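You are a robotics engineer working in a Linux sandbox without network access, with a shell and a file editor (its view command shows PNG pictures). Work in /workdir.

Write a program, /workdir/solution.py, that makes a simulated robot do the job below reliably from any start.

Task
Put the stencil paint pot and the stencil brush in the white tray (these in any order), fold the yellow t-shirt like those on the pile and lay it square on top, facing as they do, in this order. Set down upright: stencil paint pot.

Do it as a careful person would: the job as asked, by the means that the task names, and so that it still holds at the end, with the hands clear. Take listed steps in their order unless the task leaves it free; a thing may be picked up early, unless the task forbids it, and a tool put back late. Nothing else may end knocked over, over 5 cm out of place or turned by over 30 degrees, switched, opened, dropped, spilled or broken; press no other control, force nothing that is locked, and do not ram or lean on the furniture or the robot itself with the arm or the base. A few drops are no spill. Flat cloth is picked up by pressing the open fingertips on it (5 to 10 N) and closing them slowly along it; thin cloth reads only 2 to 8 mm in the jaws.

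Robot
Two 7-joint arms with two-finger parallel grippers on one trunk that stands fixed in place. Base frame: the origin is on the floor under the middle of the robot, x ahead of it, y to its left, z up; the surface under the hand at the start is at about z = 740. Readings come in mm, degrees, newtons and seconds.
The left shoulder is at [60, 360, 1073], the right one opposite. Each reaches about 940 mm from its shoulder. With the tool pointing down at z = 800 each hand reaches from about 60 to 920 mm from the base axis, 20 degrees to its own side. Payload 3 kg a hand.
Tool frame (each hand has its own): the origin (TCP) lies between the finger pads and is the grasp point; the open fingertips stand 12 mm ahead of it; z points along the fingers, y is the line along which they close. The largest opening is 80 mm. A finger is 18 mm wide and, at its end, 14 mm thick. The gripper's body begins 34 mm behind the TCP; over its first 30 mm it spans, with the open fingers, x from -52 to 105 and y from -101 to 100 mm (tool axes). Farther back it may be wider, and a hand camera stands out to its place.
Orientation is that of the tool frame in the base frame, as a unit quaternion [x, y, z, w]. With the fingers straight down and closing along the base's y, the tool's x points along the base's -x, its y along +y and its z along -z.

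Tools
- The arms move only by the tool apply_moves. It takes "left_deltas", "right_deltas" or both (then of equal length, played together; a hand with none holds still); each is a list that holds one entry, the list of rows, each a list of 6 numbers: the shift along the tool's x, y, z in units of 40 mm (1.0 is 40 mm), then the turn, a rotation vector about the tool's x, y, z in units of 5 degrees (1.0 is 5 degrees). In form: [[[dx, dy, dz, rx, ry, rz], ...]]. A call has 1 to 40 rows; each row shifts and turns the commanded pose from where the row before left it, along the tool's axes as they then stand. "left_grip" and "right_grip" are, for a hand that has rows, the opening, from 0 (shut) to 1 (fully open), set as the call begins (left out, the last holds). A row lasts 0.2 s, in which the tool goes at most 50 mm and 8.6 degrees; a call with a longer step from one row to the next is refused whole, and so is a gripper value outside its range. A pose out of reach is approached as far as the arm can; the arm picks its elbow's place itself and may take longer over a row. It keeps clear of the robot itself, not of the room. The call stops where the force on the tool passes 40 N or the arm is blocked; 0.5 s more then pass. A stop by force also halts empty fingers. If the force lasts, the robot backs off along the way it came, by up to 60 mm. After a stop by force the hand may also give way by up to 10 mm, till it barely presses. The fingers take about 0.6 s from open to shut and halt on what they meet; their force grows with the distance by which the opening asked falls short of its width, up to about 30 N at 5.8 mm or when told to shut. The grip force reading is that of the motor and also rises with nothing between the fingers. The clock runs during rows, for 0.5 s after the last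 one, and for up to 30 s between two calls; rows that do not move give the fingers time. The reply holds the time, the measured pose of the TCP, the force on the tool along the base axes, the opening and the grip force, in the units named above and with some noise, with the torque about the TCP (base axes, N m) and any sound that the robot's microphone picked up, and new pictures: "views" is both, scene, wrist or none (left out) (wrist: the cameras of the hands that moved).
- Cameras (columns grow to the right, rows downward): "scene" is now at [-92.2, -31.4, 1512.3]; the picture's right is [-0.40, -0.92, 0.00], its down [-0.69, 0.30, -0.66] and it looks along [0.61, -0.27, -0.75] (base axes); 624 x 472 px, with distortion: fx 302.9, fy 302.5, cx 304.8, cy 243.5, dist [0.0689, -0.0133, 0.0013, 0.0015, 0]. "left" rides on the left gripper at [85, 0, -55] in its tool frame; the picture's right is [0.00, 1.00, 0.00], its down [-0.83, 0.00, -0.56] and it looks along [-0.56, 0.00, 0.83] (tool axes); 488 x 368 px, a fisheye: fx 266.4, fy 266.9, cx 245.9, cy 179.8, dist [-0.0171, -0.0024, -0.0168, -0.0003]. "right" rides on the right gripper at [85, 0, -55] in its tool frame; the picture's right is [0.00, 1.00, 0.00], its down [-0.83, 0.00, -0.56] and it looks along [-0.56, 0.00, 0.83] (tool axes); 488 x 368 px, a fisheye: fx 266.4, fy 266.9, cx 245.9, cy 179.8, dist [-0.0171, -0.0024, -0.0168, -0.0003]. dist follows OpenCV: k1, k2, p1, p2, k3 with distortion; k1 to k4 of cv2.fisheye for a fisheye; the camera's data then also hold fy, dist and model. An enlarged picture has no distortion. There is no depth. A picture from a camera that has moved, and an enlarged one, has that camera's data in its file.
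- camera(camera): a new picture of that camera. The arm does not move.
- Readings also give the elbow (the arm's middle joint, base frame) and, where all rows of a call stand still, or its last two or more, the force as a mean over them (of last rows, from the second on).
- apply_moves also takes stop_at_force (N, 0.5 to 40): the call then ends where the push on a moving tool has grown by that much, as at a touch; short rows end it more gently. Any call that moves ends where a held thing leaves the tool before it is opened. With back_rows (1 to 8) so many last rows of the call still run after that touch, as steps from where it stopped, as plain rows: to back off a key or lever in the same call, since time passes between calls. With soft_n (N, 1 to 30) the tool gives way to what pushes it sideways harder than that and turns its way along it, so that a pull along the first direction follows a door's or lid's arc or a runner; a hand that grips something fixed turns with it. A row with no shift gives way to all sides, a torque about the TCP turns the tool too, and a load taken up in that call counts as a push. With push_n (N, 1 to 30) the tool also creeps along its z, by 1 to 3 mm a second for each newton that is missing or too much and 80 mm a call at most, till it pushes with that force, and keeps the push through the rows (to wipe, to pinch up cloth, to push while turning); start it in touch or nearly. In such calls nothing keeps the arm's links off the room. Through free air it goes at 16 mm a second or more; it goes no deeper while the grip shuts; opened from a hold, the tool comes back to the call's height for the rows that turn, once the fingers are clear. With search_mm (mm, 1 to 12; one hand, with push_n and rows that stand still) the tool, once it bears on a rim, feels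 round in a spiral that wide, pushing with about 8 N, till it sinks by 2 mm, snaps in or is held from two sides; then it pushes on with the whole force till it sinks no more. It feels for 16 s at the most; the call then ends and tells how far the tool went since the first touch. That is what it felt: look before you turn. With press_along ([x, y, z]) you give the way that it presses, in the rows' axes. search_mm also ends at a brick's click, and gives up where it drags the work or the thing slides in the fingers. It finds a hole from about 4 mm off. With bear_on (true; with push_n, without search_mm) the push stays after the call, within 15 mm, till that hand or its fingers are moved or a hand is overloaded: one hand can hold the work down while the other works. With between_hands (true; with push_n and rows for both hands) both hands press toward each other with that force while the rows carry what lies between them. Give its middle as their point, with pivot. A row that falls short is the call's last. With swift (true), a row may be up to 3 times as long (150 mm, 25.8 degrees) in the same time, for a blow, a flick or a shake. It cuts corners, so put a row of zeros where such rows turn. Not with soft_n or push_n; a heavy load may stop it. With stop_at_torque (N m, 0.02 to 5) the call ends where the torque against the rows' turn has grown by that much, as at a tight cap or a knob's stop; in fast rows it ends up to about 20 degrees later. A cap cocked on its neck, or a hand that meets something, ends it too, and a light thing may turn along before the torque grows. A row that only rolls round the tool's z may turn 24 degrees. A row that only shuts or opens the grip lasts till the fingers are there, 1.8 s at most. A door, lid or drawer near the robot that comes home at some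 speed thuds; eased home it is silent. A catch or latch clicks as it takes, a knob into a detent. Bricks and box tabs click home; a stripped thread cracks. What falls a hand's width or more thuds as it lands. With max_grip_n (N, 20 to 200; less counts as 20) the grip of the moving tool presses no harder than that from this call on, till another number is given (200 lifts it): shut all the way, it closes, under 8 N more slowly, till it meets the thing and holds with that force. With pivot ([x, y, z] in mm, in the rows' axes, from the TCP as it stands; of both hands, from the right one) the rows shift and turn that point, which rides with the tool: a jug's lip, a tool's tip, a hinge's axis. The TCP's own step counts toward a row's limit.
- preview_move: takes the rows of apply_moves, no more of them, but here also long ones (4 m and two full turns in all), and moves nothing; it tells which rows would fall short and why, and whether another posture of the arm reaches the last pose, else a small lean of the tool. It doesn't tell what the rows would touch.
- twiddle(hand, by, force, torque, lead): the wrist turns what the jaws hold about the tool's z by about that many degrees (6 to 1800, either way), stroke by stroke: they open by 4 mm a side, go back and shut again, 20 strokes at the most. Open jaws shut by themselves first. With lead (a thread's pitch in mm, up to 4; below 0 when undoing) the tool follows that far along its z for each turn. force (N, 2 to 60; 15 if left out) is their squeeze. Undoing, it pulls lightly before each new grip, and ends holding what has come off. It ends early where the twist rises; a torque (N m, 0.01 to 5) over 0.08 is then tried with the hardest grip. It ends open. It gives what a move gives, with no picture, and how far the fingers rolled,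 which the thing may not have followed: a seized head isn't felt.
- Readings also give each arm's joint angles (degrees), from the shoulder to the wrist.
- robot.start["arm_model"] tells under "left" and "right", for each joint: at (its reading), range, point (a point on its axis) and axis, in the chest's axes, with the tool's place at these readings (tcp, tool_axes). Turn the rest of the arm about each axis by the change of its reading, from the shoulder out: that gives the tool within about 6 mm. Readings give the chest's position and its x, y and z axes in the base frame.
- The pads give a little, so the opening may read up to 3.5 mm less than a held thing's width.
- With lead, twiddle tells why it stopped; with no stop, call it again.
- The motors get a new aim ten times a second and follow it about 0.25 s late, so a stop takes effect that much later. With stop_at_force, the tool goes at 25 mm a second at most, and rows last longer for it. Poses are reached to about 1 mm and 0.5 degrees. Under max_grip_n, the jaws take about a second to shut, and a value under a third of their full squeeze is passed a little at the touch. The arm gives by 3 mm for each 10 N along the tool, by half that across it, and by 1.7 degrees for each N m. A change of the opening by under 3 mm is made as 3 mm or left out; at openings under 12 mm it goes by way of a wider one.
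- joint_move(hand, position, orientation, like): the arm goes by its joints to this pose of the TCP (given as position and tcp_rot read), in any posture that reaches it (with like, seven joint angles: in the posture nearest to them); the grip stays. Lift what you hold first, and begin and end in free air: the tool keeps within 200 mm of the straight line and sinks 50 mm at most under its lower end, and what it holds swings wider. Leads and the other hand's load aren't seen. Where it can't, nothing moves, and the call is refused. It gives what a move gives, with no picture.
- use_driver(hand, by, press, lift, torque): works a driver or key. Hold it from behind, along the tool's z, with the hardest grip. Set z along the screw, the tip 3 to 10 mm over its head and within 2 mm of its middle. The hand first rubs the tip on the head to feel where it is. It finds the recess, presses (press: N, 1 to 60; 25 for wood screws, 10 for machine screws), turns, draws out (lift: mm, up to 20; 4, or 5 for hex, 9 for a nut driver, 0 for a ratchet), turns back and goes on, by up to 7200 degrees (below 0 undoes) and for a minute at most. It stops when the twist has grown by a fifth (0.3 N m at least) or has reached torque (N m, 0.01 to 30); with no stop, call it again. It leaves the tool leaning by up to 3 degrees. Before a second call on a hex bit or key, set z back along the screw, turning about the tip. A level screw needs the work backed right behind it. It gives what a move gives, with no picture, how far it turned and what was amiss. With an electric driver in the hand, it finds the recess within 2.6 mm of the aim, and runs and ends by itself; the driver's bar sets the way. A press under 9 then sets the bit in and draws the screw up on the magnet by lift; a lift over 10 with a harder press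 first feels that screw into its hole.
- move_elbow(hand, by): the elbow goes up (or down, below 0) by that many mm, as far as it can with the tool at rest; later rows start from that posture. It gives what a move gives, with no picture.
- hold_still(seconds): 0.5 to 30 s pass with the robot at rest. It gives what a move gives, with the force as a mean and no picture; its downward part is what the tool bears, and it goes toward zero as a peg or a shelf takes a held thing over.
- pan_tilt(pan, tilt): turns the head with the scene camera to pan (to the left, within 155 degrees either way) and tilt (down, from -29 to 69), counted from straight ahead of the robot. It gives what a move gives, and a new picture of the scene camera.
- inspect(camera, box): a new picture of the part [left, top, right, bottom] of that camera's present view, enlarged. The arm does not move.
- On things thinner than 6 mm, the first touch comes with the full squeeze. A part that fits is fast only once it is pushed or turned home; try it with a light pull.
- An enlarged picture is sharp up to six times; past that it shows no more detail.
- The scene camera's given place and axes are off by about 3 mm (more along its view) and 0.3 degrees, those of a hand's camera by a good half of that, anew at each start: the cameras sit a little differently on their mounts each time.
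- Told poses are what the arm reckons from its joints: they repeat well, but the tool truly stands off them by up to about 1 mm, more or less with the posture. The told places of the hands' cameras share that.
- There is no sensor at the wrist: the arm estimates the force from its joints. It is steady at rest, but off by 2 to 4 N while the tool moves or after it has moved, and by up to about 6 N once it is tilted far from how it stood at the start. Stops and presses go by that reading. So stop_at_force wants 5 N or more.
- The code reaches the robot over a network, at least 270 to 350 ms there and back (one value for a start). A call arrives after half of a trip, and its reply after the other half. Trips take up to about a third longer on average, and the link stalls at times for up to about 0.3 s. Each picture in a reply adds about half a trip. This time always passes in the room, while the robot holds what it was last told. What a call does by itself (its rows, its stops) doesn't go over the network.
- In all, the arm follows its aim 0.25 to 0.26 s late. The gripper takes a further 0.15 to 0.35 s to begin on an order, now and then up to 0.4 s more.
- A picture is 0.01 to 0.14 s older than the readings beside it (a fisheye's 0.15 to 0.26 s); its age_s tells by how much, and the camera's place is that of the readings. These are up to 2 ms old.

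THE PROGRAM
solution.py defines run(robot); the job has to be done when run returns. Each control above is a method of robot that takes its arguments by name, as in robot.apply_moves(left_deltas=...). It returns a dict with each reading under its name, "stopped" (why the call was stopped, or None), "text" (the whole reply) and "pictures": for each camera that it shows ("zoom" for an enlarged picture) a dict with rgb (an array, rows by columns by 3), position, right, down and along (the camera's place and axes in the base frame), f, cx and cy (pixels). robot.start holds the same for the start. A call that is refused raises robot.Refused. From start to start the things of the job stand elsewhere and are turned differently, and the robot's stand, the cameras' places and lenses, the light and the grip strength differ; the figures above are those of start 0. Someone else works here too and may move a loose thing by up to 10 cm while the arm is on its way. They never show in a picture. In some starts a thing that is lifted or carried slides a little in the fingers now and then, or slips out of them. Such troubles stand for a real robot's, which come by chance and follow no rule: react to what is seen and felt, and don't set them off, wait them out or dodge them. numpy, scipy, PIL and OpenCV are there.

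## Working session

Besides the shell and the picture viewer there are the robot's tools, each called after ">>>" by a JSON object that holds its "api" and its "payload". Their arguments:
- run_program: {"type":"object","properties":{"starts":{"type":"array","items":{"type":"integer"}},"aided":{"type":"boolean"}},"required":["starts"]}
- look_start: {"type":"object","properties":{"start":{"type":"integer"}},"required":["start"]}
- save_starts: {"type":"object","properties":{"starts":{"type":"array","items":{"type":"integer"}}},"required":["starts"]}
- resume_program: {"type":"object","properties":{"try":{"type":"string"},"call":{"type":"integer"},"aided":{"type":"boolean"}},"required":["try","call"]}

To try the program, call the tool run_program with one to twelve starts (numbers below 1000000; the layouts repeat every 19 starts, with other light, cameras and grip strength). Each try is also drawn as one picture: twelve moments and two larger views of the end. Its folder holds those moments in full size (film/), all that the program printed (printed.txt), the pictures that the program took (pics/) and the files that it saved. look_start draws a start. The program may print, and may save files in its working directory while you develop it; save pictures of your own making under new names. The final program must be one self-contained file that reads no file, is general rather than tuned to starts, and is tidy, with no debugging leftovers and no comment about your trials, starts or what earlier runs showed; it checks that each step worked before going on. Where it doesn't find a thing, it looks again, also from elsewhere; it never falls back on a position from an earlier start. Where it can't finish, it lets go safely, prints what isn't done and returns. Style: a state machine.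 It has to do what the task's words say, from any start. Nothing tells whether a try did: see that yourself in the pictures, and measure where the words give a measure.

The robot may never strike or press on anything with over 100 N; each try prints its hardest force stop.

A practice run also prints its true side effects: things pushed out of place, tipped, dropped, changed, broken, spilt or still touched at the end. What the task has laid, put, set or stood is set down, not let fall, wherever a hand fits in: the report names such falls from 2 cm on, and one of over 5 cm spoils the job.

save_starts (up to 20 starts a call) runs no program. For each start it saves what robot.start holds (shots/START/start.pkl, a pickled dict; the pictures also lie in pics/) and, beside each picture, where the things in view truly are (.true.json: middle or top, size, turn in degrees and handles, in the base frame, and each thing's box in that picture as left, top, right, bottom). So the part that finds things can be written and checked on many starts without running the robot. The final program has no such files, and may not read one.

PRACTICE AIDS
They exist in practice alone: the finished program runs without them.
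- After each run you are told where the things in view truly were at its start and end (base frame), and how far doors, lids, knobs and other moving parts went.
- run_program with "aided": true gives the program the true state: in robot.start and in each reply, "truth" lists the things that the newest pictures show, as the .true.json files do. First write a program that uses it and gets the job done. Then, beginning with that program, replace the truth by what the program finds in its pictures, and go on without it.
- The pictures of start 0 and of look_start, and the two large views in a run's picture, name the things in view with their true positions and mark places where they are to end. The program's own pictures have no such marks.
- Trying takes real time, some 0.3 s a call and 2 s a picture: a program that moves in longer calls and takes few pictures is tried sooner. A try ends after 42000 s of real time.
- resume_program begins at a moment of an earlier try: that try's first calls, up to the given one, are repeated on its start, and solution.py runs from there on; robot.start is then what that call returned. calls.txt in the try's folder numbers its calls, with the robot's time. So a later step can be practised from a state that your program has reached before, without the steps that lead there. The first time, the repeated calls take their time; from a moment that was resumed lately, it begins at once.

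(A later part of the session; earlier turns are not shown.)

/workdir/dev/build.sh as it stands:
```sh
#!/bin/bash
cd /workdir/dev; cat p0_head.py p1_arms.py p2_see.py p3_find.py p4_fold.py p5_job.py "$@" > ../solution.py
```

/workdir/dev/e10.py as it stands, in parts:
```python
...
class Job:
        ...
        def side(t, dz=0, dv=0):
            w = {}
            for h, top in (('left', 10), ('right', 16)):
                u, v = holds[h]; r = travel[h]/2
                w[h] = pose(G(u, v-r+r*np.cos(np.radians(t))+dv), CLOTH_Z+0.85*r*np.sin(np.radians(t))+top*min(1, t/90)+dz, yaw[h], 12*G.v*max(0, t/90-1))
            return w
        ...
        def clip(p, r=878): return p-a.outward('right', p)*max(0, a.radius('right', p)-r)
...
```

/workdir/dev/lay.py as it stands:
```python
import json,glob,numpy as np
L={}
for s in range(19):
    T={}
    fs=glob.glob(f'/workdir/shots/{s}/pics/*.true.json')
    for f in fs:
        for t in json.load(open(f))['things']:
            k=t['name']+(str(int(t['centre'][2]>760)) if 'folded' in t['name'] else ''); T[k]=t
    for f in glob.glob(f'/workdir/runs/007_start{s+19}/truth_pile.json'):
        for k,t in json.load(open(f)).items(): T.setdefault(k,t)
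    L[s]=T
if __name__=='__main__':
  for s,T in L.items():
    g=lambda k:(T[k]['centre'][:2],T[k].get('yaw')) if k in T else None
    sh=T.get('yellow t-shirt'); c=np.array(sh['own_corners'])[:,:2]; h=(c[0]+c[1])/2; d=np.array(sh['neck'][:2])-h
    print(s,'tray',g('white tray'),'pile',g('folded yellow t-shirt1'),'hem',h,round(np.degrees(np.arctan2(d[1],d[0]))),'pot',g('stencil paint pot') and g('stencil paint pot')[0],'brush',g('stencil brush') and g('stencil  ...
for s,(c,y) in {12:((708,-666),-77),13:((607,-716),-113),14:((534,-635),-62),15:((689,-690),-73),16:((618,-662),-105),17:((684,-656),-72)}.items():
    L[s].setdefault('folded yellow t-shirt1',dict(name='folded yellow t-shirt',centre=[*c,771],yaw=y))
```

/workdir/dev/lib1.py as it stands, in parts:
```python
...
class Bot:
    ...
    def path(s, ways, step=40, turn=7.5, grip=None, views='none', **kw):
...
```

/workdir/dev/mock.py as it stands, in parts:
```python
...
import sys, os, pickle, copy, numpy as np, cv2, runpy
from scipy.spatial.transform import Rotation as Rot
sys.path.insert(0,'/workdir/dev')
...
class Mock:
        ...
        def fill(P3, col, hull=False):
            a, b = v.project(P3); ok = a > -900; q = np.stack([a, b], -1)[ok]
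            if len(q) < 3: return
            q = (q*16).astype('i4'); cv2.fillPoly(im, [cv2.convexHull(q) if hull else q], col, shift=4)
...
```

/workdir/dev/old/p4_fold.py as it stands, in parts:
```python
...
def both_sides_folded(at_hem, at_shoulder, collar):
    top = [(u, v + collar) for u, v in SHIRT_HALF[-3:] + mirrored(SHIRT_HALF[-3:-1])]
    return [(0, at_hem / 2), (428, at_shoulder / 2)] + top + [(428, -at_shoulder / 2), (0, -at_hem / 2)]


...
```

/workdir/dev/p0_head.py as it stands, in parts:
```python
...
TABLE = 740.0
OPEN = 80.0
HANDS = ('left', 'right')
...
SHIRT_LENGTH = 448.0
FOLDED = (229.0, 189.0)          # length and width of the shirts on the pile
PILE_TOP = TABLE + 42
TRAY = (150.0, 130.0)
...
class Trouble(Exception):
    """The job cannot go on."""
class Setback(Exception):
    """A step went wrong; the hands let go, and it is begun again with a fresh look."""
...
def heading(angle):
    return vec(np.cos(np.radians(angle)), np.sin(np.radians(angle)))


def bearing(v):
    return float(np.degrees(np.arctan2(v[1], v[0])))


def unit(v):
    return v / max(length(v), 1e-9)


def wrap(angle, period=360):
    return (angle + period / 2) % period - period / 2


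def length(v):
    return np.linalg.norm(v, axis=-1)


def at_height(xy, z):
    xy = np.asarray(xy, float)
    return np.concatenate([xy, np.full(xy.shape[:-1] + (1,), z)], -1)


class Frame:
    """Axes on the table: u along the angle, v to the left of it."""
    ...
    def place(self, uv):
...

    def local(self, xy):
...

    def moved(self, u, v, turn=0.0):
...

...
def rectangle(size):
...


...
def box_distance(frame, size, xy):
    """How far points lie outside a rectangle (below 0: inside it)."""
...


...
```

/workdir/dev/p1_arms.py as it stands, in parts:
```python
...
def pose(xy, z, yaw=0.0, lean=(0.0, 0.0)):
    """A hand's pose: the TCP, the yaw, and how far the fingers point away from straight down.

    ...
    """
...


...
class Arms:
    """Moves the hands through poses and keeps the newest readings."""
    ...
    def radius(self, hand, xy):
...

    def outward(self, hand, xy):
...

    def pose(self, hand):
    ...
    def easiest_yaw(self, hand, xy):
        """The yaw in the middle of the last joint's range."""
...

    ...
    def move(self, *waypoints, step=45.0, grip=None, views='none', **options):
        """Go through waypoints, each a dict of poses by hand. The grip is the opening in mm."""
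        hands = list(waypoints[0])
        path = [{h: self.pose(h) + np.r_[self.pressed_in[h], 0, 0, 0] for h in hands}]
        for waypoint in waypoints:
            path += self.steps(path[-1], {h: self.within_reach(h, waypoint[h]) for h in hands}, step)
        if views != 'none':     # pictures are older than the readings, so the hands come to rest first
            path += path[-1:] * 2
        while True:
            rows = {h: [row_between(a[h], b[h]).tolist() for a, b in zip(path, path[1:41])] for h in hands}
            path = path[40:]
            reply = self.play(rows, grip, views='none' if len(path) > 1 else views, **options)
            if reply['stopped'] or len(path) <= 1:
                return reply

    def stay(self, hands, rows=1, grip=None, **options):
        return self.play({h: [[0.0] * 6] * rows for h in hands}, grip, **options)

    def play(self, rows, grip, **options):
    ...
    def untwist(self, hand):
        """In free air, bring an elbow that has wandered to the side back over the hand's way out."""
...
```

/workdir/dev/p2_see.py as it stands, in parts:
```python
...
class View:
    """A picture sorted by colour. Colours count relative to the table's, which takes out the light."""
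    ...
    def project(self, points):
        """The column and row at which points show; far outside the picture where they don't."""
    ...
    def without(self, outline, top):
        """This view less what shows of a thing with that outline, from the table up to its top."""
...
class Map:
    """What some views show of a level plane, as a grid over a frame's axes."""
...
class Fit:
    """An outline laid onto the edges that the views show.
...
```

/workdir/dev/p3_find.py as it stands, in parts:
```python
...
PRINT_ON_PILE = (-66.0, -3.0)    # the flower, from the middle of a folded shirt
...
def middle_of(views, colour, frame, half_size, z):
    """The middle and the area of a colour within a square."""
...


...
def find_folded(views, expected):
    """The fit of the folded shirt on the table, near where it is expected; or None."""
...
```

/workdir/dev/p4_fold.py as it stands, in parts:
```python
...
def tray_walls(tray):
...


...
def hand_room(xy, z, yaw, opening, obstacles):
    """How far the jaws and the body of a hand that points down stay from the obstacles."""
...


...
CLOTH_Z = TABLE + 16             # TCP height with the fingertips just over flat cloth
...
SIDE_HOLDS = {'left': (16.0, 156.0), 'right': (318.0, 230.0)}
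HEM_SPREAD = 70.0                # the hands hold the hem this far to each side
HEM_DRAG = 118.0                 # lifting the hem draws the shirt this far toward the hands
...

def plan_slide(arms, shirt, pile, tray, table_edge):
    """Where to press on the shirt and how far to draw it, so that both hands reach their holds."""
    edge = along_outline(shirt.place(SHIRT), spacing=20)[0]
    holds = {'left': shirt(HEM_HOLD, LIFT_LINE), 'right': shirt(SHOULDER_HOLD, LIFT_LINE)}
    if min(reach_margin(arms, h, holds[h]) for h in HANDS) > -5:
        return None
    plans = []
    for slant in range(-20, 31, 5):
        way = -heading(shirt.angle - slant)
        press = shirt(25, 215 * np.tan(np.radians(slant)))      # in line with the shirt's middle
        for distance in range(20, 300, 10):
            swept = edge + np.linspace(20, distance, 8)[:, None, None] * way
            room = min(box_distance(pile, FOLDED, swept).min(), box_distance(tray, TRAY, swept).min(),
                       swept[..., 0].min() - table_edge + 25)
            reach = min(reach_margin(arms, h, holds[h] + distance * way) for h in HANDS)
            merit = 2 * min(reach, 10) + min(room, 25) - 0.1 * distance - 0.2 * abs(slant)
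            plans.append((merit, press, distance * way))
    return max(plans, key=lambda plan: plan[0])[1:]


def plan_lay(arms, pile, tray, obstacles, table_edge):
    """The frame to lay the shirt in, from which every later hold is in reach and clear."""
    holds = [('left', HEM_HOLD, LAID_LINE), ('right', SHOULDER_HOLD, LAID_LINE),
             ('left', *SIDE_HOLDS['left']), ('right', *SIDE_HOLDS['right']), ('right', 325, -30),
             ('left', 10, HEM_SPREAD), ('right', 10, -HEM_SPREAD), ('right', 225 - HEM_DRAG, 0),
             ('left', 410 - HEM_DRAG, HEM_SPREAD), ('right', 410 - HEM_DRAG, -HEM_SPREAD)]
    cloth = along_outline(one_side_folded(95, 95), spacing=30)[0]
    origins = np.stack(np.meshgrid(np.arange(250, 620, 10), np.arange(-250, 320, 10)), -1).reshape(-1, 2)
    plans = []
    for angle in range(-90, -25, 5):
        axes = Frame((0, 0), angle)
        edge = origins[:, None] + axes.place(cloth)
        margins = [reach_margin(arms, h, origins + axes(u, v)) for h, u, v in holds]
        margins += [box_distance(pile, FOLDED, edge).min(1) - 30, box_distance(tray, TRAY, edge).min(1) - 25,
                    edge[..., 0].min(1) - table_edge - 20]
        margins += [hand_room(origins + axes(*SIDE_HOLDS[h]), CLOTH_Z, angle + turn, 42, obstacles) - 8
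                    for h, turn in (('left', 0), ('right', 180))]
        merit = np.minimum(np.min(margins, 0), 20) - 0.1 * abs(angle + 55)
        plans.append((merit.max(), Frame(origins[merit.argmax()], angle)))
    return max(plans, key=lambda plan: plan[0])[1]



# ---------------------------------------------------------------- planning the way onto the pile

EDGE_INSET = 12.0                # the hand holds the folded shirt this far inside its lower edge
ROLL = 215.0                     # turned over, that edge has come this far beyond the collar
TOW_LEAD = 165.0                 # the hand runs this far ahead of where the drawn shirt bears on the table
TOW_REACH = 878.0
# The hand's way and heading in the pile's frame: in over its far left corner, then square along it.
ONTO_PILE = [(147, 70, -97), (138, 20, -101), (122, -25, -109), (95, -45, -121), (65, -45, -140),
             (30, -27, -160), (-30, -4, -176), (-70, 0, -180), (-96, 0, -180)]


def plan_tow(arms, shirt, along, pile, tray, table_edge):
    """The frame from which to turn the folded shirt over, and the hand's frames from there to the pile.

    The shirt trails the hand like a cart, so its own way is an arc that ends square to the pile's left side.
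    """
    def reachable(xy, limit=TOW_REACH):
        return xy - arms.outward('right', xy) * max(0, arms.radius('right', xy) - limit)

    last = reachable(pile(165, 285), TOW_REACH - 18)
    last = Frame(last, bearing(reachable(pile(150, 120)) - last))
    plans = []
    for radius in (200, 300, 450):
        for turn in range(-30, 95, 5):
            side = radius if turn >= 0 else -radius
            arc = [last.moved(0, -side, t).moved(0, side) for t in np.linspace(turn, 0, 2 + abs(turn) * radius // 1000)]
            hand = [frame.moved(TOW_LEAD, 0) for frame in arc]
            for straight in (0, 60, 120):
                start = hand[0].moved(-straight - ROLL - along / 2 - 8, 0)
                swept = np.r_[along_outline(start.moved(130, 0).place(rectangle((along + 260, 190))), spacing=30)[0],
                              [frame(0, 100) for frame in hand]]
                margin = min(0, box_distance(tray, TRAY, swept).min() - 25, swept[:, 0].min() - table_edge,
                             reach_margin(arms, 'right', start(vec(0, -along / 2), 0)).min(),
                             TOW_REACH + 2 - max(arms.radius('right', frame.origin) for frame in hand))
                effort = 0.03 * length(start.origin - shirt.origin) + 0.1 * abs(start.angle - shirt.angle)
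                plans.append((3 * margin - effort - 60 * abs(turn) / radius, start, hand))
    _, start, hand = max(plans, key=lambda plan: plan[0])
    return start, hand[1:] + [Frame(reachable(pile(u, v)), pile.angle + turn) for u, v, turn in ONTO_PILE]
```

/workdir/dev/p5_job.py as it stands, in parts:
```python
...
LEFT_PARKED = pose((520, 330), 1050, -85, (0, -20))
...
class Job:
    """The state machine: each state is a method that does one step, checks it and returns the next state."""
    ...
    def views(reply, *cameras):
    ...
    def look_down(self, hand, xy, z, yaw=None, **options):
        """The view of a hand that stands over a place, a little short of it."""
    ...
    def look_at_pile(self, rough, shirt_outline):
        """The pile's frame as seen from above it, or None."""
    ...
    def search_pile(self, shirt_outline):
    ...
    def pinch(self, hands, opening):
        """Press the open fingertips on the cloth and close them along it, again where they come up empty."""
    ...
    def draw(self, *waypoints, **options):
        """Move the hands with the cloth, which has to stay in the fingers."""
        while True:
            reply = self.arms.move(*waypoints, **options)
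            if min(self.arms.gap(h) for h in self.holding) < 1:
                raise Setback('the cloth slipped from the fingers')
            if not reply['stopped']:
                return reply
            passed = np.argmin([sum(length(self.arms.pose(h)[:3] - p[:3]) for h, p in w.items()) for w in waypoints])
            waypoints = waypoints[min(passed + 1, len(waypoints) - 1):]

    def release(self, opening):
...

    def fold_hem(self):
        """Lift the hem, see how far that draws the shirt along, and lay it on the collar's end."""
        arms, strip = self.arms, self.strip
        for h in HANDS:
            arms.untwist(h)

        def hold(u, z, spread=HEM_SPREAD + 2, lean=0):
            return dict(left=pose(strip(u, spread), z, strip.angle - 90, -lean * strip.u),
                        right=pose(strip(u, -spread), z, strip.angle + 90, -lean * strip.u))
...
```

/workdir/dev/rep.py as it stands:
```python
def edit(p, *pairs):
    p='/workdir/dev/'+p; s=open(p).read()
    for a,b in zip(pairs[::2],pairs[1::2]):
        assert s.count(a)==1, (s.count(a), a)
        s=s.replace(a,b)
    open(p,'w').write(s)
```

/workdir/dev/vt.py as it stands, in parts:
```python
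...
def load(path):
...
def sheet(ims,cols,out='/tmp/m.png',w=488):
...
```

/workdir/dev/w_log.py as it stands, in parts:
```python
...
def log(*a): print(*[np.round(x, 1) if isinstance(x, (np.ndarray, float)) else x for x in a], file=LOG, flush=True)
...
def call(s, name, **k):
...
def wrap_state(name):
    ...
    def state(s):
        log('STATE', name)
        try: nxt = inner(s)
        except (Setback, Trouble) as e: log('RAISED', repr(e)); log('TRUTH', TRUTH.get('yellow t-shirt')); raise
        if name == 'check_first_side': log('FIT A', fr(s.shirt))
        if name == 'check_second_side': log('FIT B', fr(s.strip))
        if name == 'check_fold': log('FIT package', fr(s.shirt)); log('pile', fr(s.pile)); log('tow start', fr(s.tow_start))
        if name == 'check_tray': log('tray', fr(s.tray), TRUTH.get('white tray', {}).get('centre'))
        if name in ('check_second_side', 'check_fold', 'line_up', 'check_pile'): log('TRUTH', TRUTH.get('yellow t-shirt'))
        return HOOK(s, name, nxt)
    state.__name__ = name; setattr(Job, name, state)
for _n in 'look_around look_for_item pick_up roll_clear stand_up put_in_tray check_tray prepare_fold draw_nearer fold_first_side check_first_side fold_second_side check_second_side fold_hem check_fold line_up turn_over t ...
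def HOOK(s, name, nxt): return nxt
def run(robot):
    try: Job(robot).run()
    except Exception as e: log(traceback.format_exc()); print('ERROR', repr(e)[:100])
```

```bash
cd /workdir/dev; cp p4_fold.py old/p4_021.py; cp p5_job.py old/p5_021.py; cp p1_arms.py old/p1_021.py
python3 - <<'E'
from rep import edit
s=open('p5_job.py').read()
a=s.index('    def fold_hem(self):'); b=s.index('def run(robot):')
new='''    def pinch_abreast(self, frame, z, opening):
        """Pinch up an edge that runs across the frame's origin, with the hands side by side."""
        arms = self.arms
        arms.move(abreast(frame, 0, 840, spread=SPREAD + 8), abreast(frame, 0, z, spread=SPREAD, aside=0), grip=opening)
        self.pinch(HANDS, opening)
        self.draw(abreast(frame, 2, 775, aside=4), abreast(frame, 2, 815), step=28)

    def part_hands(self, frame, u):
        """Lift the hands from where they have laid an edge down, and park the left one."""
        arms = self.arms
        arms.move(abreast(frame, u, CLOTH_Z + 60, 10), abreast(frame, u - 20, 880, spread=SPREAD + 8),
                  abreast(frame, u - 60, 960, spread=130))
        for h in HANDS:
            arms.untwist(h)
        arms.move(dict(left=LEFT_PARKED))

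    def fold_hem(self):
        """Lift the hem, see how far that draws the shirt along, and lay it on the collar's end."""
        arms, strip = self.arms, self.strip
        for h in HANDS:
            arms.untwist(h)
        arms.move(dict(left=abreast(strip, 6, 880, spread=110)['left'], right=abreast(strip, 200, 900)['right']))
        self.pinch_abreast(strip.moved(6, 0), CLOTH_Z + 5, opening=36)
        reply = self.draw(*[abreast(strip, u, CLOTH_Z + dz) for u, dz in ((10, 205), (60, 200), (120, 175))],
                          step=28, views='wrist')
        collar_end = both_sides_folded(*self.strip_sizes[:2], SHIRT_LENGTH)[1:-1]
        collar_end = [(280, collar_end[0][1])] + collar_end + [(280, collar_end[-1][1])]
        strip = strip.moved(self.strip_sizes[2] - SHIRT_LENGTH - HEM_DRAG, 0)
        fit = Fit(self.views(reply, *HANDS), 'cloth', TABLE + 7, strip, lambda: collar_end)
        strip = fit.frame if fit.agreement > 0.4 else strip
        end = strip.moved(SHIRT_LENGTH - 33, 0)
        lay = ((-95, 140, 0), (-35, 80, 5), (0, 24, 10))
        self.draw(*[abreast(end, u, CLOTH_Z + dz, lean) for u, dz, lean in lay], step=28)
        self.release(16)
        self.shirt, self.begin_again = strip.moved(SHIRT_LENGTH - FOLDED[0] / 2, 0), self.check_fold
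        arms.move(abreast(end, 30, CLOTH_Z + 18, 10), step=15)      # wipes the pinched creases out
        self.part_hands(end, 35)
        return self.check_fold

    def look_at_folded(self):
        """Measure the folded shirt on the table; the view that showed it."""
        easiest = self.arms.easiest_yaw('right', self.shirt.origin)
        for z, turn in ((1025, 0), (1100, -60), (1100, 60)):
            view = self.look_down('right', self.shirt.origin, z, easiest + turn, grip=OPEN)
            view = view.without(self.pile.place(rectangle(FOLDED)), PILE_TOP)
            fit = find_folded([view], self.shirt)
            if fit:
                self.shirt, self.size = fit.frame, fit.sizes
                self.lower_edge = fit.frame.moved(EDGE_INSET - fit.sizes[0] / 2, 0)
                return view
        raise Trouble('the folded t-shirt was not found')

    def check_fold(self):
        self.look_at_folded()
        if np.abs(self.size - FOLDED).max() > 40:
            raise Trouble('the t-shirt did not fold to the size of those on the pile')
        self.to_do = self.to_do[-1:]
        return self.turn_over

    # -------- onto the pile

    def turn_over(self):
        """Lift the folded shirt by its lower edge and lay it down on its back."""
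        arms, edge, hang = self.arms, self.lower_edge, self.size[0] - EDGE_INSET
        arms.move(dict(left=abreast(edge, 0, 900, spread=130)['left'], right=abreast(edge, 0, 900)['right']))
        self.pinch_abreast(edge, CLOTH_Z + 10, opening=45)
        end = edge.moved(hang - 65, 0)
        lay = [(-hang - 5, hang + HANG_CLEAR, 0), (15 - hang, hang - 5 + min(0, HANG_CLEAR), 0), (-130, 140, 0), (-70, 85, 5), (-20, 45, 10), (0, 30, 12)]
        self.draw(abreast(edge, -20, 870), *[abreast(end, u, TABLE + dz, lean) for u, dz, lean in lay], step=25)
        self.release(30)
        self.shirt, self.begin_again = end.moved(EDGE_INSET - self.size[0] / 2, 0, 180), self.check_turn
        self.part_hands(end, 12)
        return self.check_turn

    def check_turn(self):
        view = self.look_at_folded()
        if middle_of([view], 'red', self.shirt, 110, TABLE + 22)[1] < 2000:
            raise Trouble('the t-shirt did not turn over')
        outline = self.shirt.place(rectangle(self.size))
        self.pile = self.look_at_pile(self.pile, outline) or self.search_pile(outline)
        return self.tow

    @staticmethod
    def at_edge(frame, u, z, lean=0):
        """The right hand's pose on the shirt's lower edge, which runs across the frame's u."""
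        return dict(right=pose(frame(u, 0), z, frame.angle + 90, lean * frame.u))

    def give_up_tow(self):
        raise Trouble('the t-shirt was lost on its way to the pile')

    def tow(self):
        """Draw the shirt over the table and onto the pile, lifting its edge clear of the pile's."""
        arms, at, edge = self.arms, self.at_edge, self.lower_edge.moved(0, 0, -180)
        edge = Frame(edge.origin, wrap(edge.angle))
        way = plan_tow(arms, edge, self.pile, self.tray)
        end = way[-1]

        def height(frame):
            to_pile = box_distance(self.pile, FOLDED, frame(-20, np.linspace(-92, 92, 7))).min()
            return min(np.interp(to_pile, [25, 90], [PILE_TOP + TOW_HEIGHT, TABLE + 55]),
                       PILE_TOP + np.interp(length(frame.origin - end.origin), [0, 30, 150], [30, 47, 80]))

        arms.move(at(edge, 0, 850, -6), at(edge, 0, CLOTH_Z + 10, -6), grip=45)
        self.pinch(['right'], 45)
        self.begin_again = self.give_up_tow
        self.draw(at(edge, 0, 775, -6), *[at(frame, 0, height(frame), -15) for frame in way], step=28)
        self.release(30)
        self.begin_again = self.check_pile
        arms.move(at(end, 12, PILE_TOP + 70, -10), at(end, 0, 950))
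        arms.untwist('right')
        return self.check_pile

    def check_pile(self):
        view = self.look_down('right', self.pile.origin, 1050, grip=OPEN)
        flower, area = middle_of([view], 'red', self.pile, 170, PILE_TOP + 22)
        outline = Fit([view], 'cloth', PILE_TOP, self.pile, folded, FOLDED, reaches=(35, 20, 12))
        overhang = box_distance(self.pile, FOLDED, outline.frame.place(outline.corners)).max()
        if area < 2000 or length(self.pile.local(flower) - PRINT_ON_PILE) > 35 or overhang > 25:
            raise Trouble('the t-shirt does not lie square on the pile')
        self.to_do.clear()
        return None


'''
open('p5_job.py','w').write(s[:a]+new+s[b:])
s=open('p4_fold.py').read()
a=s.index("\n\n\n# ---------------------------------------------------------------- planning the way onto the pile")
s=s[:a]+'''

# ---------------------------------------------------------------- planning the way onto the pile

EDGE_INSET = 12.0                # the hands hold the folded shirt this far inside its lower edge
HANG_CLEAR = 28.0
TOW_LEAD = 165.0                 # the hand runs this far ahead of where the drawn shirt bears on the table
TOW_REACH = 878.0
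TOW_HEIGHT = 80.0
# The hand's way and heading in the pile's frame: in over its far left corner, then square along it.
ONTO_PILE = [(147, 70, -97), (138, 20, -101), (122, -25, -109), (95, -45, -121), (65, -45, -140),
             (30, -27, -160), (-30, -4, -176), (-70, 0, -180), (-96, 0, -180)]


def plan_tow(arms, edge, pile, tray):
    """The hand's frames from the shirt's lower edge to the pile.

    The shirt trails the hand like a cart. Its own way is the gentlest curve that ends square to the pile's left side.
    """
    def reachable(xy, limit=TOW_REACH):
        return xy - arms.outward('right', xy) * max(0, arms.radius('right', xy) - limit)

    last = reachable(pile(165, 285), TOW_REACH - 18)
    first, last = edge.moved(-TOW_LEAD, 0), Frame(last, bearing(reachable(pile(150, 120)) - last))
    plans = []
    for out in range(100, 1300, 100):
        for into in range(100, 1300, 100):
            curve = CubicHermiteSpline([0, 1], [first.origin, last.origin], [out * first.u, into * last.u])
            cart = [Frame(curve(share), bearing(curve(share, 1))) for share in np.linspace(0, 1, 17)]
            hand = [frame.moved(TOW_LEAD, 0) for frame in cart]
            bend = max(abs(wrap(b.angle - a.angle)) / length(b.origin - a.origin) for a, b in zip(cart, cart[1:]))
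            margin = min(0, box_distance(tray, TRAY, [frame(0, 100) for frame in hand]).min() - 25,
                         TOW_REACH + 2 - max(arms.radius('right', frame.origin) for frame in hand))
            plans.append((0.02 * margin - bend, hand[1:]))
    way = max(plans, key=lambda plan: plan[0])[1]
    return way + [Frame(reachable(pile(u, v)), pile.angle + turn) for u, v, turn in ONTO_PILE]
'''
open('p4_fold.py','w').write(s)
edit('p4_fold.py','HEM_SPREAD = 70.0                # the hands hold the hem this far to each side','SPREAD = 70.0                    # side by side, the hands hold an edge this far from its middle',
 "('left', 10, HEM_SPREAD), ('right', 10, -HEM_SPREAD)","('left', 10, SPREAD), ('right', 10, -SPREAD)",
 "('left', 410 - HEM_DRAG, HEM_SPREAD), ('right', 410 - HEM_DRAG, -HEM_SPREAD)]","('left', 410 - HEM_DRAG, SPREAD), ('right', 410 - HEM_DRAG, -SPREAD)]",
 "def plan_slide(",'''def abreast(frame, u, z, lean=0, spread=SPREAD + 2, aside=20):
    """The hands side by side on a line across the frame. The left leans aside, which keeps the wrists apart."""
    return dict(left=pose(frame(u, spread), z, frame.angle - 90, -lean * frame.u - aside * frame.v),
                right=pose(frame(u, -spread), z, frame.angle + 90, -lean * frame.u))


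def plan_slide(''',
 "        merit = np.minimum(np.min(margins, 0), 20)","""        margins += [hand_room(origins + axes(u, SPREAD + 8), TABLE, angle - 90, 42, np.r_[tray_walls(tray), obstacles])
                    for u in (10, 120, 300)]
        merit = np.minimum(np.min(margins, 0), 20)""")
edit('p0_head.py','from scipy.spatial','from scipy.interpolate import CubicHermiteSpline\nfrom scipy.spatial')
edit('p1_arms.py',"""            if reply['stopped'] or len(path) <= 1:
                return reply
""","""            if reply['stopped'] or len(path) <= 1:
                break
        if not reply['stopped'] and max(length(self.pose(h)[:3] - goal[h][:3]) for h in hands) > 25:
            raise Setback('a hand fell short of its pose')
        return reply
""","        while True:\n            rows = {h: [row_between","        goal = path[-1]\n        while True:\n            rows = {h: [row_between")
E
sed -i "s/ line_up turn_over tow check_pile'/ turn_over check_turn tow check_pile'/; s/        if name == 'check_fold': .*/        if name == 'check_fold': log('FIT package', fr(s.shirt))\n        if name == 'check_turn': log('FIT turned', fr(s.shirt)); log('pile', fr(s.pile))/; s/'check_fold', 'line_up', 'check_pile'/'check_fold', 'check_turn', 'check_pile'/" w_log.py
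cat mock.py mk.sh
```

```text
"""Kinematic stand-in for the robot: follows rows, checks limits, draws flat pictures."""
import sys, os, pickle, copy, numpy as np, cv2, runpy
from scipy.spatial.transform import Rotation as Rot
sys.path.insert(0,'/workdir/dev')
import kin, vt
from lay import L
class Refused(Exception): pass
class Mock:
    Refused = Refused
    def __init__(s, k):
        s.start = pickle.load(open(f'/workdir/shots/{k%19}/start.pkl','rb')); s.T = copy.deepcopy(L[k%19])
        s.T.setdefault('folded yellow t-shirt1', dict(name='folded yellow t-shirt', centre=[650,-700,771], yaw=-90))
        s.start['truth'] = list(s.T.values()); s.st = {k: v for k, v in s.start.items() if k != 'pictures'}
        s.p = {h: np.array(s.st[h+'_position'], float) for h in vt.HANDS}; s.R = {h: Rot.from_quat(s.st[h+'_tcp_rot']).as_matrix() for h in vt.HANDS}
        s.q = {h: s.st[h+'_joint angles'] for h in vt.HANDS}; s.n = 0; s.held = {}; s.stage = 0
        s.shirt = vt.tframe(s.T['yellow t-shirt']).place(vt.SHIRT); s.scene = s.start['pictures']['scene']; s.flower = None
        s.pos = {n: np.array(s.T[n]['centre'][:2]+[740.]) for n in ('stencil brush', 'stencil paint pot')}
    def pic(s, c):
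        p = dict(s.scene if c == 'scene' else s.start['pictures'][c])
        if c != 'scene':
            R = s.R[c]; p.update(position=s.p[c]+R@[85,0,-55], right=R@[0,1,0], down=R@[-.829,0,-.559], along=R@[-.559,0,.829])
        im = np.zeros_like(p['rgb']); im[:] = (150,140,120); p['rgb'] = im; v = vt.View.__new__(vt.View); v.picture = p; v.position = np.array(p['position'])
        def fill(P3, col, hull=False):
            a, b = v.project(P3); ok = a > -900; q = np.stack([a, b], -1)[ok]
            if len(q) < 3: return
            q = (q*16).astype('i4'); cv2.fillPoly(im, [cv2.convexHull(q) if hull else q], col, shift=4)
        def poly(c, z): return vt.at_height(vt.along_outline(c)[0], z)
        for x in range(230, 1130, 100):
            for y in range(-1180, 500, 100): fill(poly([(x,y+102),(x+102,y+102),(x+102,y),(x,y)], 740), (70,105,95))
        fill(poly(s.shirt, 743), (180,150,45))
        t = s.T['folded yellow t-shirt1']; F = vt.Frame(t['centre'][:2], t['yaw']+90); c_ = F.place(vt.folded(*vt.FOLDED))
        fill(poly(c_, 762), (180,150,45)); ring = np.array([vt.heading(a) for a in range(0, 360, 15)])
        fill(vt.at_height(F(-66, 0)+40*ring, 782), (170,55,60))
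        t = s.T['white tray']; c_ = vt.Frame(t['centre'][:2], t['yaw']).place(vt.rectangle(vt.TRAY)); fill(np.r_[poly(c_, 741), poly(c_, 780)], (190,180,162), True)
        for n, r, h, col in (('stencil brush', 13, 84, (150,105,65)), ('stencil paint pot', 21, 52, (160,45,45))):
            q = s.pos[n]; fill(np.r_[vt.at_height(q[:2]+r*ring, q[2]), vt.at_height(q[:2]+r*ring, q[2]+h)], col, True)
        return p
    def reply(s, cams=()):
        s.n += 1
        for h in vt.HANDS: s.st.update({h+'_position': s.p[h].round(1).tolist(), h+'_tcp_rot': Rot.from_matrix(s.R[h]).as_quat().tolist(), h+'_joint angles': np.round(s.q[h]).tolist(), h+'_elbow': kin.fk(h, s.q[h])[2][3].round().tolist()})
        for n in s.pos: s.T[n]['centre'][:2] = s.pos[n][:2].tolist()
        return dict(s.st, stopped=None, text='', pictures={c: s.pic(c) for c in cams}, truth=list(s.T.values()))
    def pan_tilt(s, pan, tilt):
        a = np.r_[np.cos(np.radians(tilt))*vt.heading(pan), -np.sin(np.radians(tilt))]; r = np.r_[vt.heading(pan-90), 0]
        s.st['head pan, tilt'] = [pan, tilt]; s.scene = dict(s.scene, along=a, right=r, down=np.cross(a, r)); return s.reply(['scene'])
    def camera(s, camera): return s.reply([camera])
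    def joint_move(s, hand, position, orientation, like):
        s.p[hand] = np.array(position, float); s.R[hand] = Rot.from_quat(orientation).as_matrix(); old = np.round(s.q[hand])
        s.q[hand], e = kin.ik(hand, like, s.p[hand], s.R[hand], it=100); s.st['t'] += 2
        if os.environ.get('V'): print('joint_move', s.n+1, hand, old, np.round(s.q[hand]), 'err %.0f' % e)
        return s.reply()
    def hold_still(s, seconds): return s.reply()
    def inspect(s, camera, box): return s.reply()
    def release(s, h):
        w = s.held.pop(h, None)
        if w in s.pos: s.pos[w][2] = 744
        if w != 'cloth' or 'cloth' in s.held.values(): return
        s.stage += 1; l, r = s.p['left'][:2], s.p['right'][:2]; P = s.prog
        if s.stage == 1: s.G = vt.Frame(l, vt.bearing(r-l)).moved(-18, 62); s.shirt = s.G.place(P['one_side_folded'](88, 90))
        if s.stage == 2: s.shirt = s.G.place(P['both_sides_folded'](185, 190, 448))
        if s.stage == 3: s.K = s.G.moved(448-115, 0); s.shirt = s.K.place(P['folded'](229, 189))
        if s.stage >= 4:
            d = s.K.local(s.grabbed); end = abs(d[0]) > abs(d[1]); way = vt.bearing(r-s.grabbed)
            s.K = vt.Frame(r-(105 if end else 88)*vt.heading(way), way+(180 if end else 90)); s.shirt = s.K.place(P['folded'](229, 189))
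            s.T['yellow t-shirt'].update(centre=[*s.K(0, 0), 790], neck=[*s.K(100, 0), 790])
    def apply_moves(s, views='none', **k):
        hs = [h for h in vt.HANDS if h+'_deltas' in k]
        assert len({len(k[h+'_deltas'][0]) for h in hs}) == 1 and 1 <= len(k[hs[0]+'_deltas'][0]) <= 40
        for h in hs:
            g = k.get(h+'_grip')
            if g is not None:
                assert 0 <= g <= 1; s.st[h+'_finger_gap'] = 80*g
                if g > 0: s.release(h)
                else:
                    s.held[h] = next((n for n in s.pos if np.linalg.norm(s.pos[n][:2]-s.p[h][:2]) < 15), 'cloth')
                    s.st[h+'_finger_gap'] = {'cloth': 4.0, 'stencil brush': 23, 'stencil paint pot': 41.6}[s.held[h]]
            p0 = s.p[h].copy(); R0 = s.R[h].copy()
            if g == 0: s.grabbed = p0[:2]
            for row in k[h+'_deltas'][0]:
                assert all(type(x) is float for x in row); row = np.array(row)
                assert np.linalg.norm(row[:3])*40 <= 50 and np.linalg.norm(row[3:])*5 <= 8.6, row
                s.p[h] = s.p[h]+s.R[h]@row[:3]*40; s.R[h] = s.R[h]@Rot.from_rotvec(np.radians(row[3:]*5)).as_matrix()
                s.q[h], e = kin.ik(h, s.q[h], s.p[h], s.R[h])
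                el = kin.fk(h, s.q[h])[2][3]; s.worst = max(getattr(s, 'worst', (0,)), (round(el[1]), s.n+1, round(el[2]))); s.low = min(getattr(s, 'low', (9999,)), (round(el[2]), s.n+1, h))
                if e > 2 or abs(s.q[h][4]) > 100: print('MOCK call', s.n+1, h, s.p[h].round(), 'err %.0f' % e, np.round(s.q[h]))
            if s.held.get(h) in s.pos: s.pos[s.held[h]] += s.p[h]-p0; s.pos[s.held[h]][2] = max(744, s.pos[s.held[h]][2])
            if 'push_n' in k and h not in s.held and s.stage == 0: s.shirt = s.shirt+(s.p[h]-p0)[:2]
            if 'push_n' in k and h not in s.held and s.stage >= 3 and h == 'right':
                turn = vt.wrap(vt.bearing(s.R[h][:2, 0])-vt.bearing(R0[:2, 0])); s.K = vt.Frame(s.p[h][:2]+vt.Frame((0, 0), turn).place(s.K.origin-p0[:2]), s.K.angle+turn); s.shirt = s.K.place(s.prog['folded'](229, 189))
        if os.environ.get('V') == '2': print(s.n+1, *[(s.p[h].round(), np.round(s.q[h])) for h in hs])
        s.st['t'] += 0.2*len(k[hs[0]+'_deltas'][0])+0.8
        if s.stage == 2 and len(s.held) == 2 and s.p['left'][2] > 850 and not hasattr(s, 'dragged'):
            s.dragged = 1; s.G = s.G.moved(-118, 0); s.shirt = s.shirt-118*s.G.u
        return s.reply({'none': [], 'scene': ['scene'], 'wrist': hs, 'both': ['scene']+hs}[views])
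if __name__ == '__main__':
    for k in map(int, sys.argv[1:]):
        d = f'/tmp/mock/x_start{k}'; os.makedirs(d, exist_ok=True); os.chdir(d)
        m = Mock(k); m.prog = runpy.run_path('/workdir/solution.py'); m.prog['run'](m); print('start', k, 'calls', m.n, 't %.0f' % m.st['t'], 'elbow y', m.worst, 'z', m.low)
#!/bin/bash
# mock on the given starts, two at a time
cd /workdir; printf '%s\n' "$@" | xargs -P2 -I{} sh -c 'OMP_NUM_THREADS=1 OPENBLAS_NUM_THREADS=1 python3 dev/mock.py {} > /tmp/mock_{}.txt 2>&1'
for k in "$@"; do cut -c1-170 /tmp/mock_$k.txt | awk '/^MOCK/{n++; if(n<3)print; next}{print $0 (n?" mock lines " n:""); n=0}'; done
```

```bash
cd /workdir/dev; python3 - <<'E'
from rep import edit
edit('mock.py',"""        if s.stage >= 4:
            d = s.K.local(s.grabbed); end = abs(d[0]) > abs(d[1]); way = vt.bearing(r-s.grabbed)
            s.K = vt.Frame(r-(105 if end else 88)*vt.heading(way), way+(180 if end else 90)); s.shirt = s.K.place(P['folded'](229, 189))
""","""        if s.stage >= 4:
            way = vt.bearing(-s.R['right'][:2, 0])-90
            s.K = vt.Frame((r if s.stage > 4 else (l+r)/2)-103*vt.heading(way), way+180); s.shirt = s.K.place(P['folded'](229, 189)); s.flower = s.K(-66, 0)
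""","""        t = s.T['white tray'];""","""        if s.flower is not None: fill(vt.at_height(s.flower+40*ring, 762 if s.stage == 4 else 800), (170,55,60))
        t = s.T['white tray'];""")
E
cat > x1.py <<'E'
K = (START - 145) % 12
HANG_CLEAR = -25.0 if K % 3 == 1 else 28.0
TOW_HEIGHT = 80.0 if K % 4 == 0 else 55.0
def zoom(s, p, tag):
    a = s.arms
    v = View(a.call('camera', camera='left')['pictures']['left'], True); x, y = v.project(p); w = int(np.clip(266*230/length(p-v.position), 45, 130))
    x, y = int(np.clip(x, w, 487-w)), int(np.clip(y, w, 367-w)); a.call('inspect', camera='left', box=[x-w, y-w, x+w, y+w]); log('ZOOM', tag)
def observe(s):
    b = bearing(s.pile.origin-(560, 60)); s.arms.move(dict(left=pose((560, 60), 1100, b, 25*heading(b))))
def reachable(s, xy, limit): return xy - s.arms.outward('right', xy) * max(0, s.arms.radius('right', xy) - limit)
def finish(s, tag):
    arms, at, end = s.arms, s.at_edge, s.pile.moved(-96, 0, -180)
    s.release(30)
    arms.move(at(end, 12, PILE_TOP + 70, -10), at(end, 0, 950)); arms.untwist('right')
    view = s.look_down('right', s.pile.origin, 1050, grip=OPEN); log('RESULT', tag); zoom(s, at_height(s.pile.origin, 800), 'done')
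    t = TRUTH['yellow t-shirt']; log('OFF', tag, 'centre', s.pile.local(t['centre'][:2]), 'neck', s.pile.local(t['neck'][:2]), 'top', t['top_z'], 'open', t['lies_open'], 'slab', s.pile.local(TRUTH['folded yellow t-shirt1']['centre'][:2]), TRUTH['folded yellow t-shirt1']['yaw'])
    return view
def hang_lay(s, far):
    at, P = s.at_edge, s.pile
    def on(u, dz, lean=-15): return at(Frame(reachable(s, P(u, 0), 905), P.angle-180), 0, PILE_TOP+dz, lean)
    s.draw(on(170 if far else 110, 250), step=28); zoom(s, at_height(P(110, 0), 900), 'hang')
    s.draw(*([on(170, 190), on(130, 140), on(50, 110)] if far else [on(100, 215), on(45, 165)]), on(-25, 92), step=25); zoom(s, at_height(P(30, 0), 830), 'half')
    s.draw(on(-72, 48), on(-96, 30), step=25)
def x_tow(s):
    arms, at, edge = s.arms, s.at_edge, s.lower_edge.moved(0, 0, -180); edge = Frame(edge.origin, wrap(edge.angle))
    log('VARIANT', K, HANG_CLEAR, 'tow' if K % 2 == 0 else 'hang', TOW_HEIGHT if K % 2 == 0 else K % 4 == 3)
    way = plan_tow(arms, edge, s.pile, s.tray); end = way[-1]
    def height(frame):
        to_pile = box_distance(s.pile, FOLDED, frame(-20, np.linspace(-92, 92, 7))).min()
        return min(np.interp(to_pile, [25, 90], [PILE_TOP + TOW_HEIGHT, TABLE + 55]), PILE_TOP + np.interp(length(frame.origin - end.origin), [0, 30, 150], [30, 47, 80]))
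    arms.move(at(edge, 0, 850, -6), at(edge, 0, CLOTH_Z + 10, -6), grip=45)
    s.pinch(['right'], 45); s.begin_again = s.give_up_tow
    if K % 2 == 0:
        W = [at(frame, 0, height(frame), -15) for frame in way]
        s.draw(at(edge, 0, 775, -6), *W[:-8], step=28); observe(s); zoom(s, at_height(way[-9](-80, 0), 800), 'edge')
        s.draw(*W[-8:-3], step=28); zoom(s, at_height(s.pile(70, 0), 820), 'half'); s.draw(*W[-3:], step=28)
    else:
        s.draw(at(edge, 0, 775, -6), at(edge, 10, 860, -6), at(edge, 60, 1000, -10), at(edge.moved(220, 0, -25), 0, PILE_TOP+250, -15), step=25); observe(s)
        hang_lay(s, K % 4 == 3)
    view = finish(s, 'first')
    t = TRUTH['yellow t-shirt']; c = s.pile.local(t['centre'][:2])
    m = Map([view], s.pile, (-160, -60), (-15, 15), PILE_TOP+15, cell=2.0)
    flower, _ = middle_of([view], 'red', s.pile, 170, PILE_TOP + 22); fl = s.pile.local(flower); log('flower', fl)
    edge = s.pile.moved(-98, np.clip(fl[1], -15, 15), -180)
    arms.move(at(edge, 0, 900, -6), at(edge, 0, PILE_TOP + 30, -6), grip=45)
    s.pinch(['right'], 45)
    s.draw(at(edge, 0, PILE_TOP+40, -6), at(edge, -20, PILE_TOP+130, -6), at(edge, -60, PILE_TOP+250, -10), step=25)
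    far = K % 4 in (0, 1); log('VARIANT second', far)
    hang_lay(s, far); finish(s, 'second')
    return None
x_tow.__name__ = 'tow'; Job.tow = x_tow; wrap_state('tow')
E
./build.sh w_log.py x1.py; time ./mk.sh 145 146 147 148 149 150 151 152 153 154 155 156
```

```text
Not done: lay the t-shirt square on the pile
start 145 calls 106 t 210 elbow y (378, 61, 1399) z (1093, 59, 'left')
Not done: lay the t-shirt square on the pile
start 146 calls 108 t 210 elbow y (388, 61, 1398) z (1094, 59, 'left')
Not done: lay the t-shirt square on the pile
start 147 calls 107 t 205 elbow y (382, 23, 1294) z (1091, 60, 'left')
Not done: lay the t-shirt square on the pile
start 148 calls 107 t 211 elbow y (386, 18, 1261) z (1089, 58, 'left')
Not done: lay the t-shirt square on the pile
start 149 calls 109 t 216 elbow y (368, 62, 1399) z (1061, 79, 'right')
Not done: lay the t-shirt square on the pile
start 150 calls 109 t 215 elbow y (383, 73, 1399) z (1091, 60, 'left')
Not done: lay the t-shirt square on the pile
start 151 calls 108 t 213 elbow y (426, 62, 1393) z (1086, 59, 'left')
Not done: lay the t-shirt square on the pile
start 152 calls 104 t 208 elbow y (389, 68, 1398) z (1093, 56, 'left')
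Not done: lay the t-shirt square on the pile
start 153 calls 108 t 214 elbow y (402, 72, 1397) z (1086, 78, 'right')
Not done: lay the t-shirt square on the pile
start 154 calls 108 t 212 elbow y (377, 62, 1399) z (1093, 60, 'left')
MOCK call 78 right [ 970. -320.  797.] err 21 [ -3.  92.  20.  28.  -0.  13. -64.]
MOCK call 78 right [ 972. -347.  797.] err 22 [ -6.  91.  21.  30.   0.  13. -60.]
Not done: lay the t-shirt square on the pile mock lines 131
start 155 calls 107 t 214 elbow y (355, 60, 1399) z (942, 86, 'right')
Not done: lay the t-shirt square on the pile
start 156 calls 107 t 207 elbow y (379, 61, 1399) z (1091, 58, 'left')
real	0m36.626s
user	1m11.320s
sys	0m0.831s
```

```bash
cd /workdir/dev; python3 - <<'E'
from rep import edit
edit('p4_fold.py',"""    way = max(plans, key=lambda plan: plan[0])[1]
    return way + [Frame(reachable(pile(u, v)), pile.angle + turn) for u, v, turn in ONTO_PILE]""","""    way = max(plans, key=lambda plan: plan[0])[1] + [pile.moved(*step) for step in ONTO_PILE]
    return [Frame(reachable(frame.origin), frame.angle) for frame in way]""","0.02 * margin - bend","0.005 * margin - bend")
E
cat > t26.py <<'E'
from vt import *
from lay import L
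import pickle
class R: pass
ims=[]
for k in range(19):
    r=R(); r.start=pickle.load(open(f'/workdir/shots/{k}/start.pkl','rb')); a=Arms(r)
    t=L[k].get('folded yellow t-shirt1')
    if not t: continue
    P=Frame(t['centre'][:2],wrap(t['yaw']+90)); t=L[k]['white tray']; T=Frame(t['centre'][:2],t['yaw'])
    edge=Frame((550,-175),-56); way=[edge]+plan_tow(a,edge,P,T)
    im=np.zeros((420,300,3),'u1')
    def pl(p,c,cl=False): cv2.polylines(im,[np.array([((x-250)/2.6,(150-y)/2.6) for x,y in p]).round().astype('i4')],cl,c,1)
    pl(P.place(rectangle(FOLDED)),(255,255,0),True); pl(T.place(rectangle(TRAY)),(255,255,255),True); pl([f.origin for f in way],(255,0,0))
    c=edge(-165,0); C=[c]
    for f,g in zip(way,way[1:]):
        for s in np.linspace(0,1,10):
            h=f.origin+s*(g.origin-f.origin)
            if length(h-c)>165: c=h-165*unit(h-c)
            C.append(c)
    pl(C,(0,255,0)); cv2.putText(im,f'{k} end {P.local(c).round()}',(3,14),0,0.5,(255,255,255),1); ims.append(im)
sheet(ims,7,w=220)
E
rm -f /tmp/m.png; python3 t26.py
```

```text
(no output)
```

View /tmp/m.png

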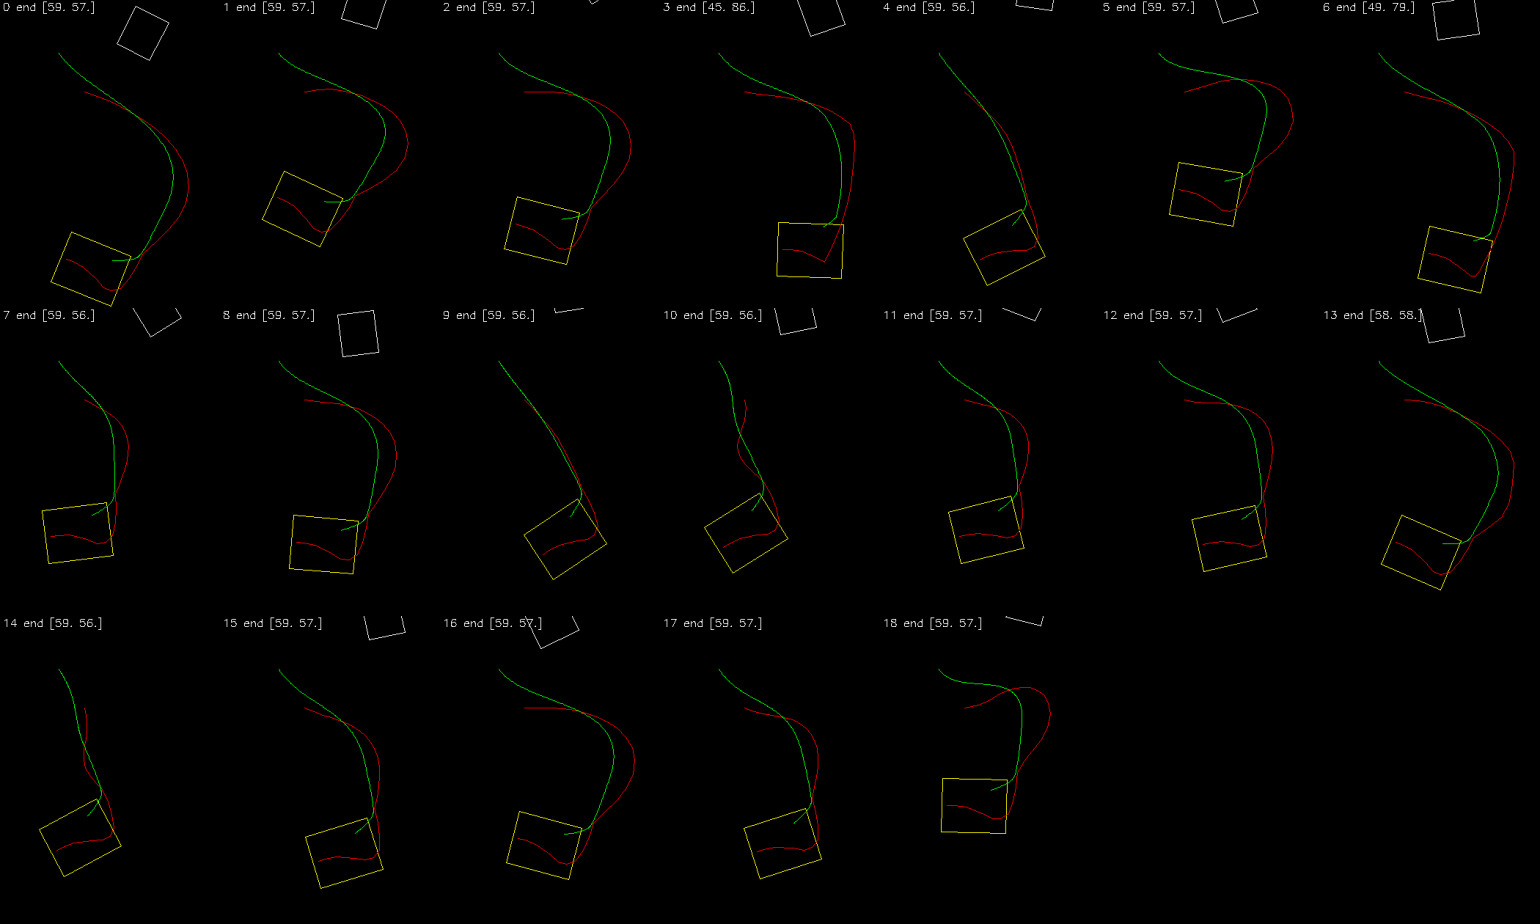

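```bash
cd /workdir/dev; ./build.sh w_log.py x1.py; ./mk.sh 145 146 155 151 | grep -v "^Not"
```

```text
start 145 calls 106 t 210 elbow y (378, 61, 1399) z (1093, 59, 'left')
start 146 calls 108 t 210 elbow y (388, 61, 1398) z (1094, 59, 'left')
start 155 calls 106 t 212 elbow y (355, 60, 1399) z (1065, 78, 'right')
start 151 calls 108 t 213 elbow y (426, 62, 1393) z (1086, 59, 'left')
```

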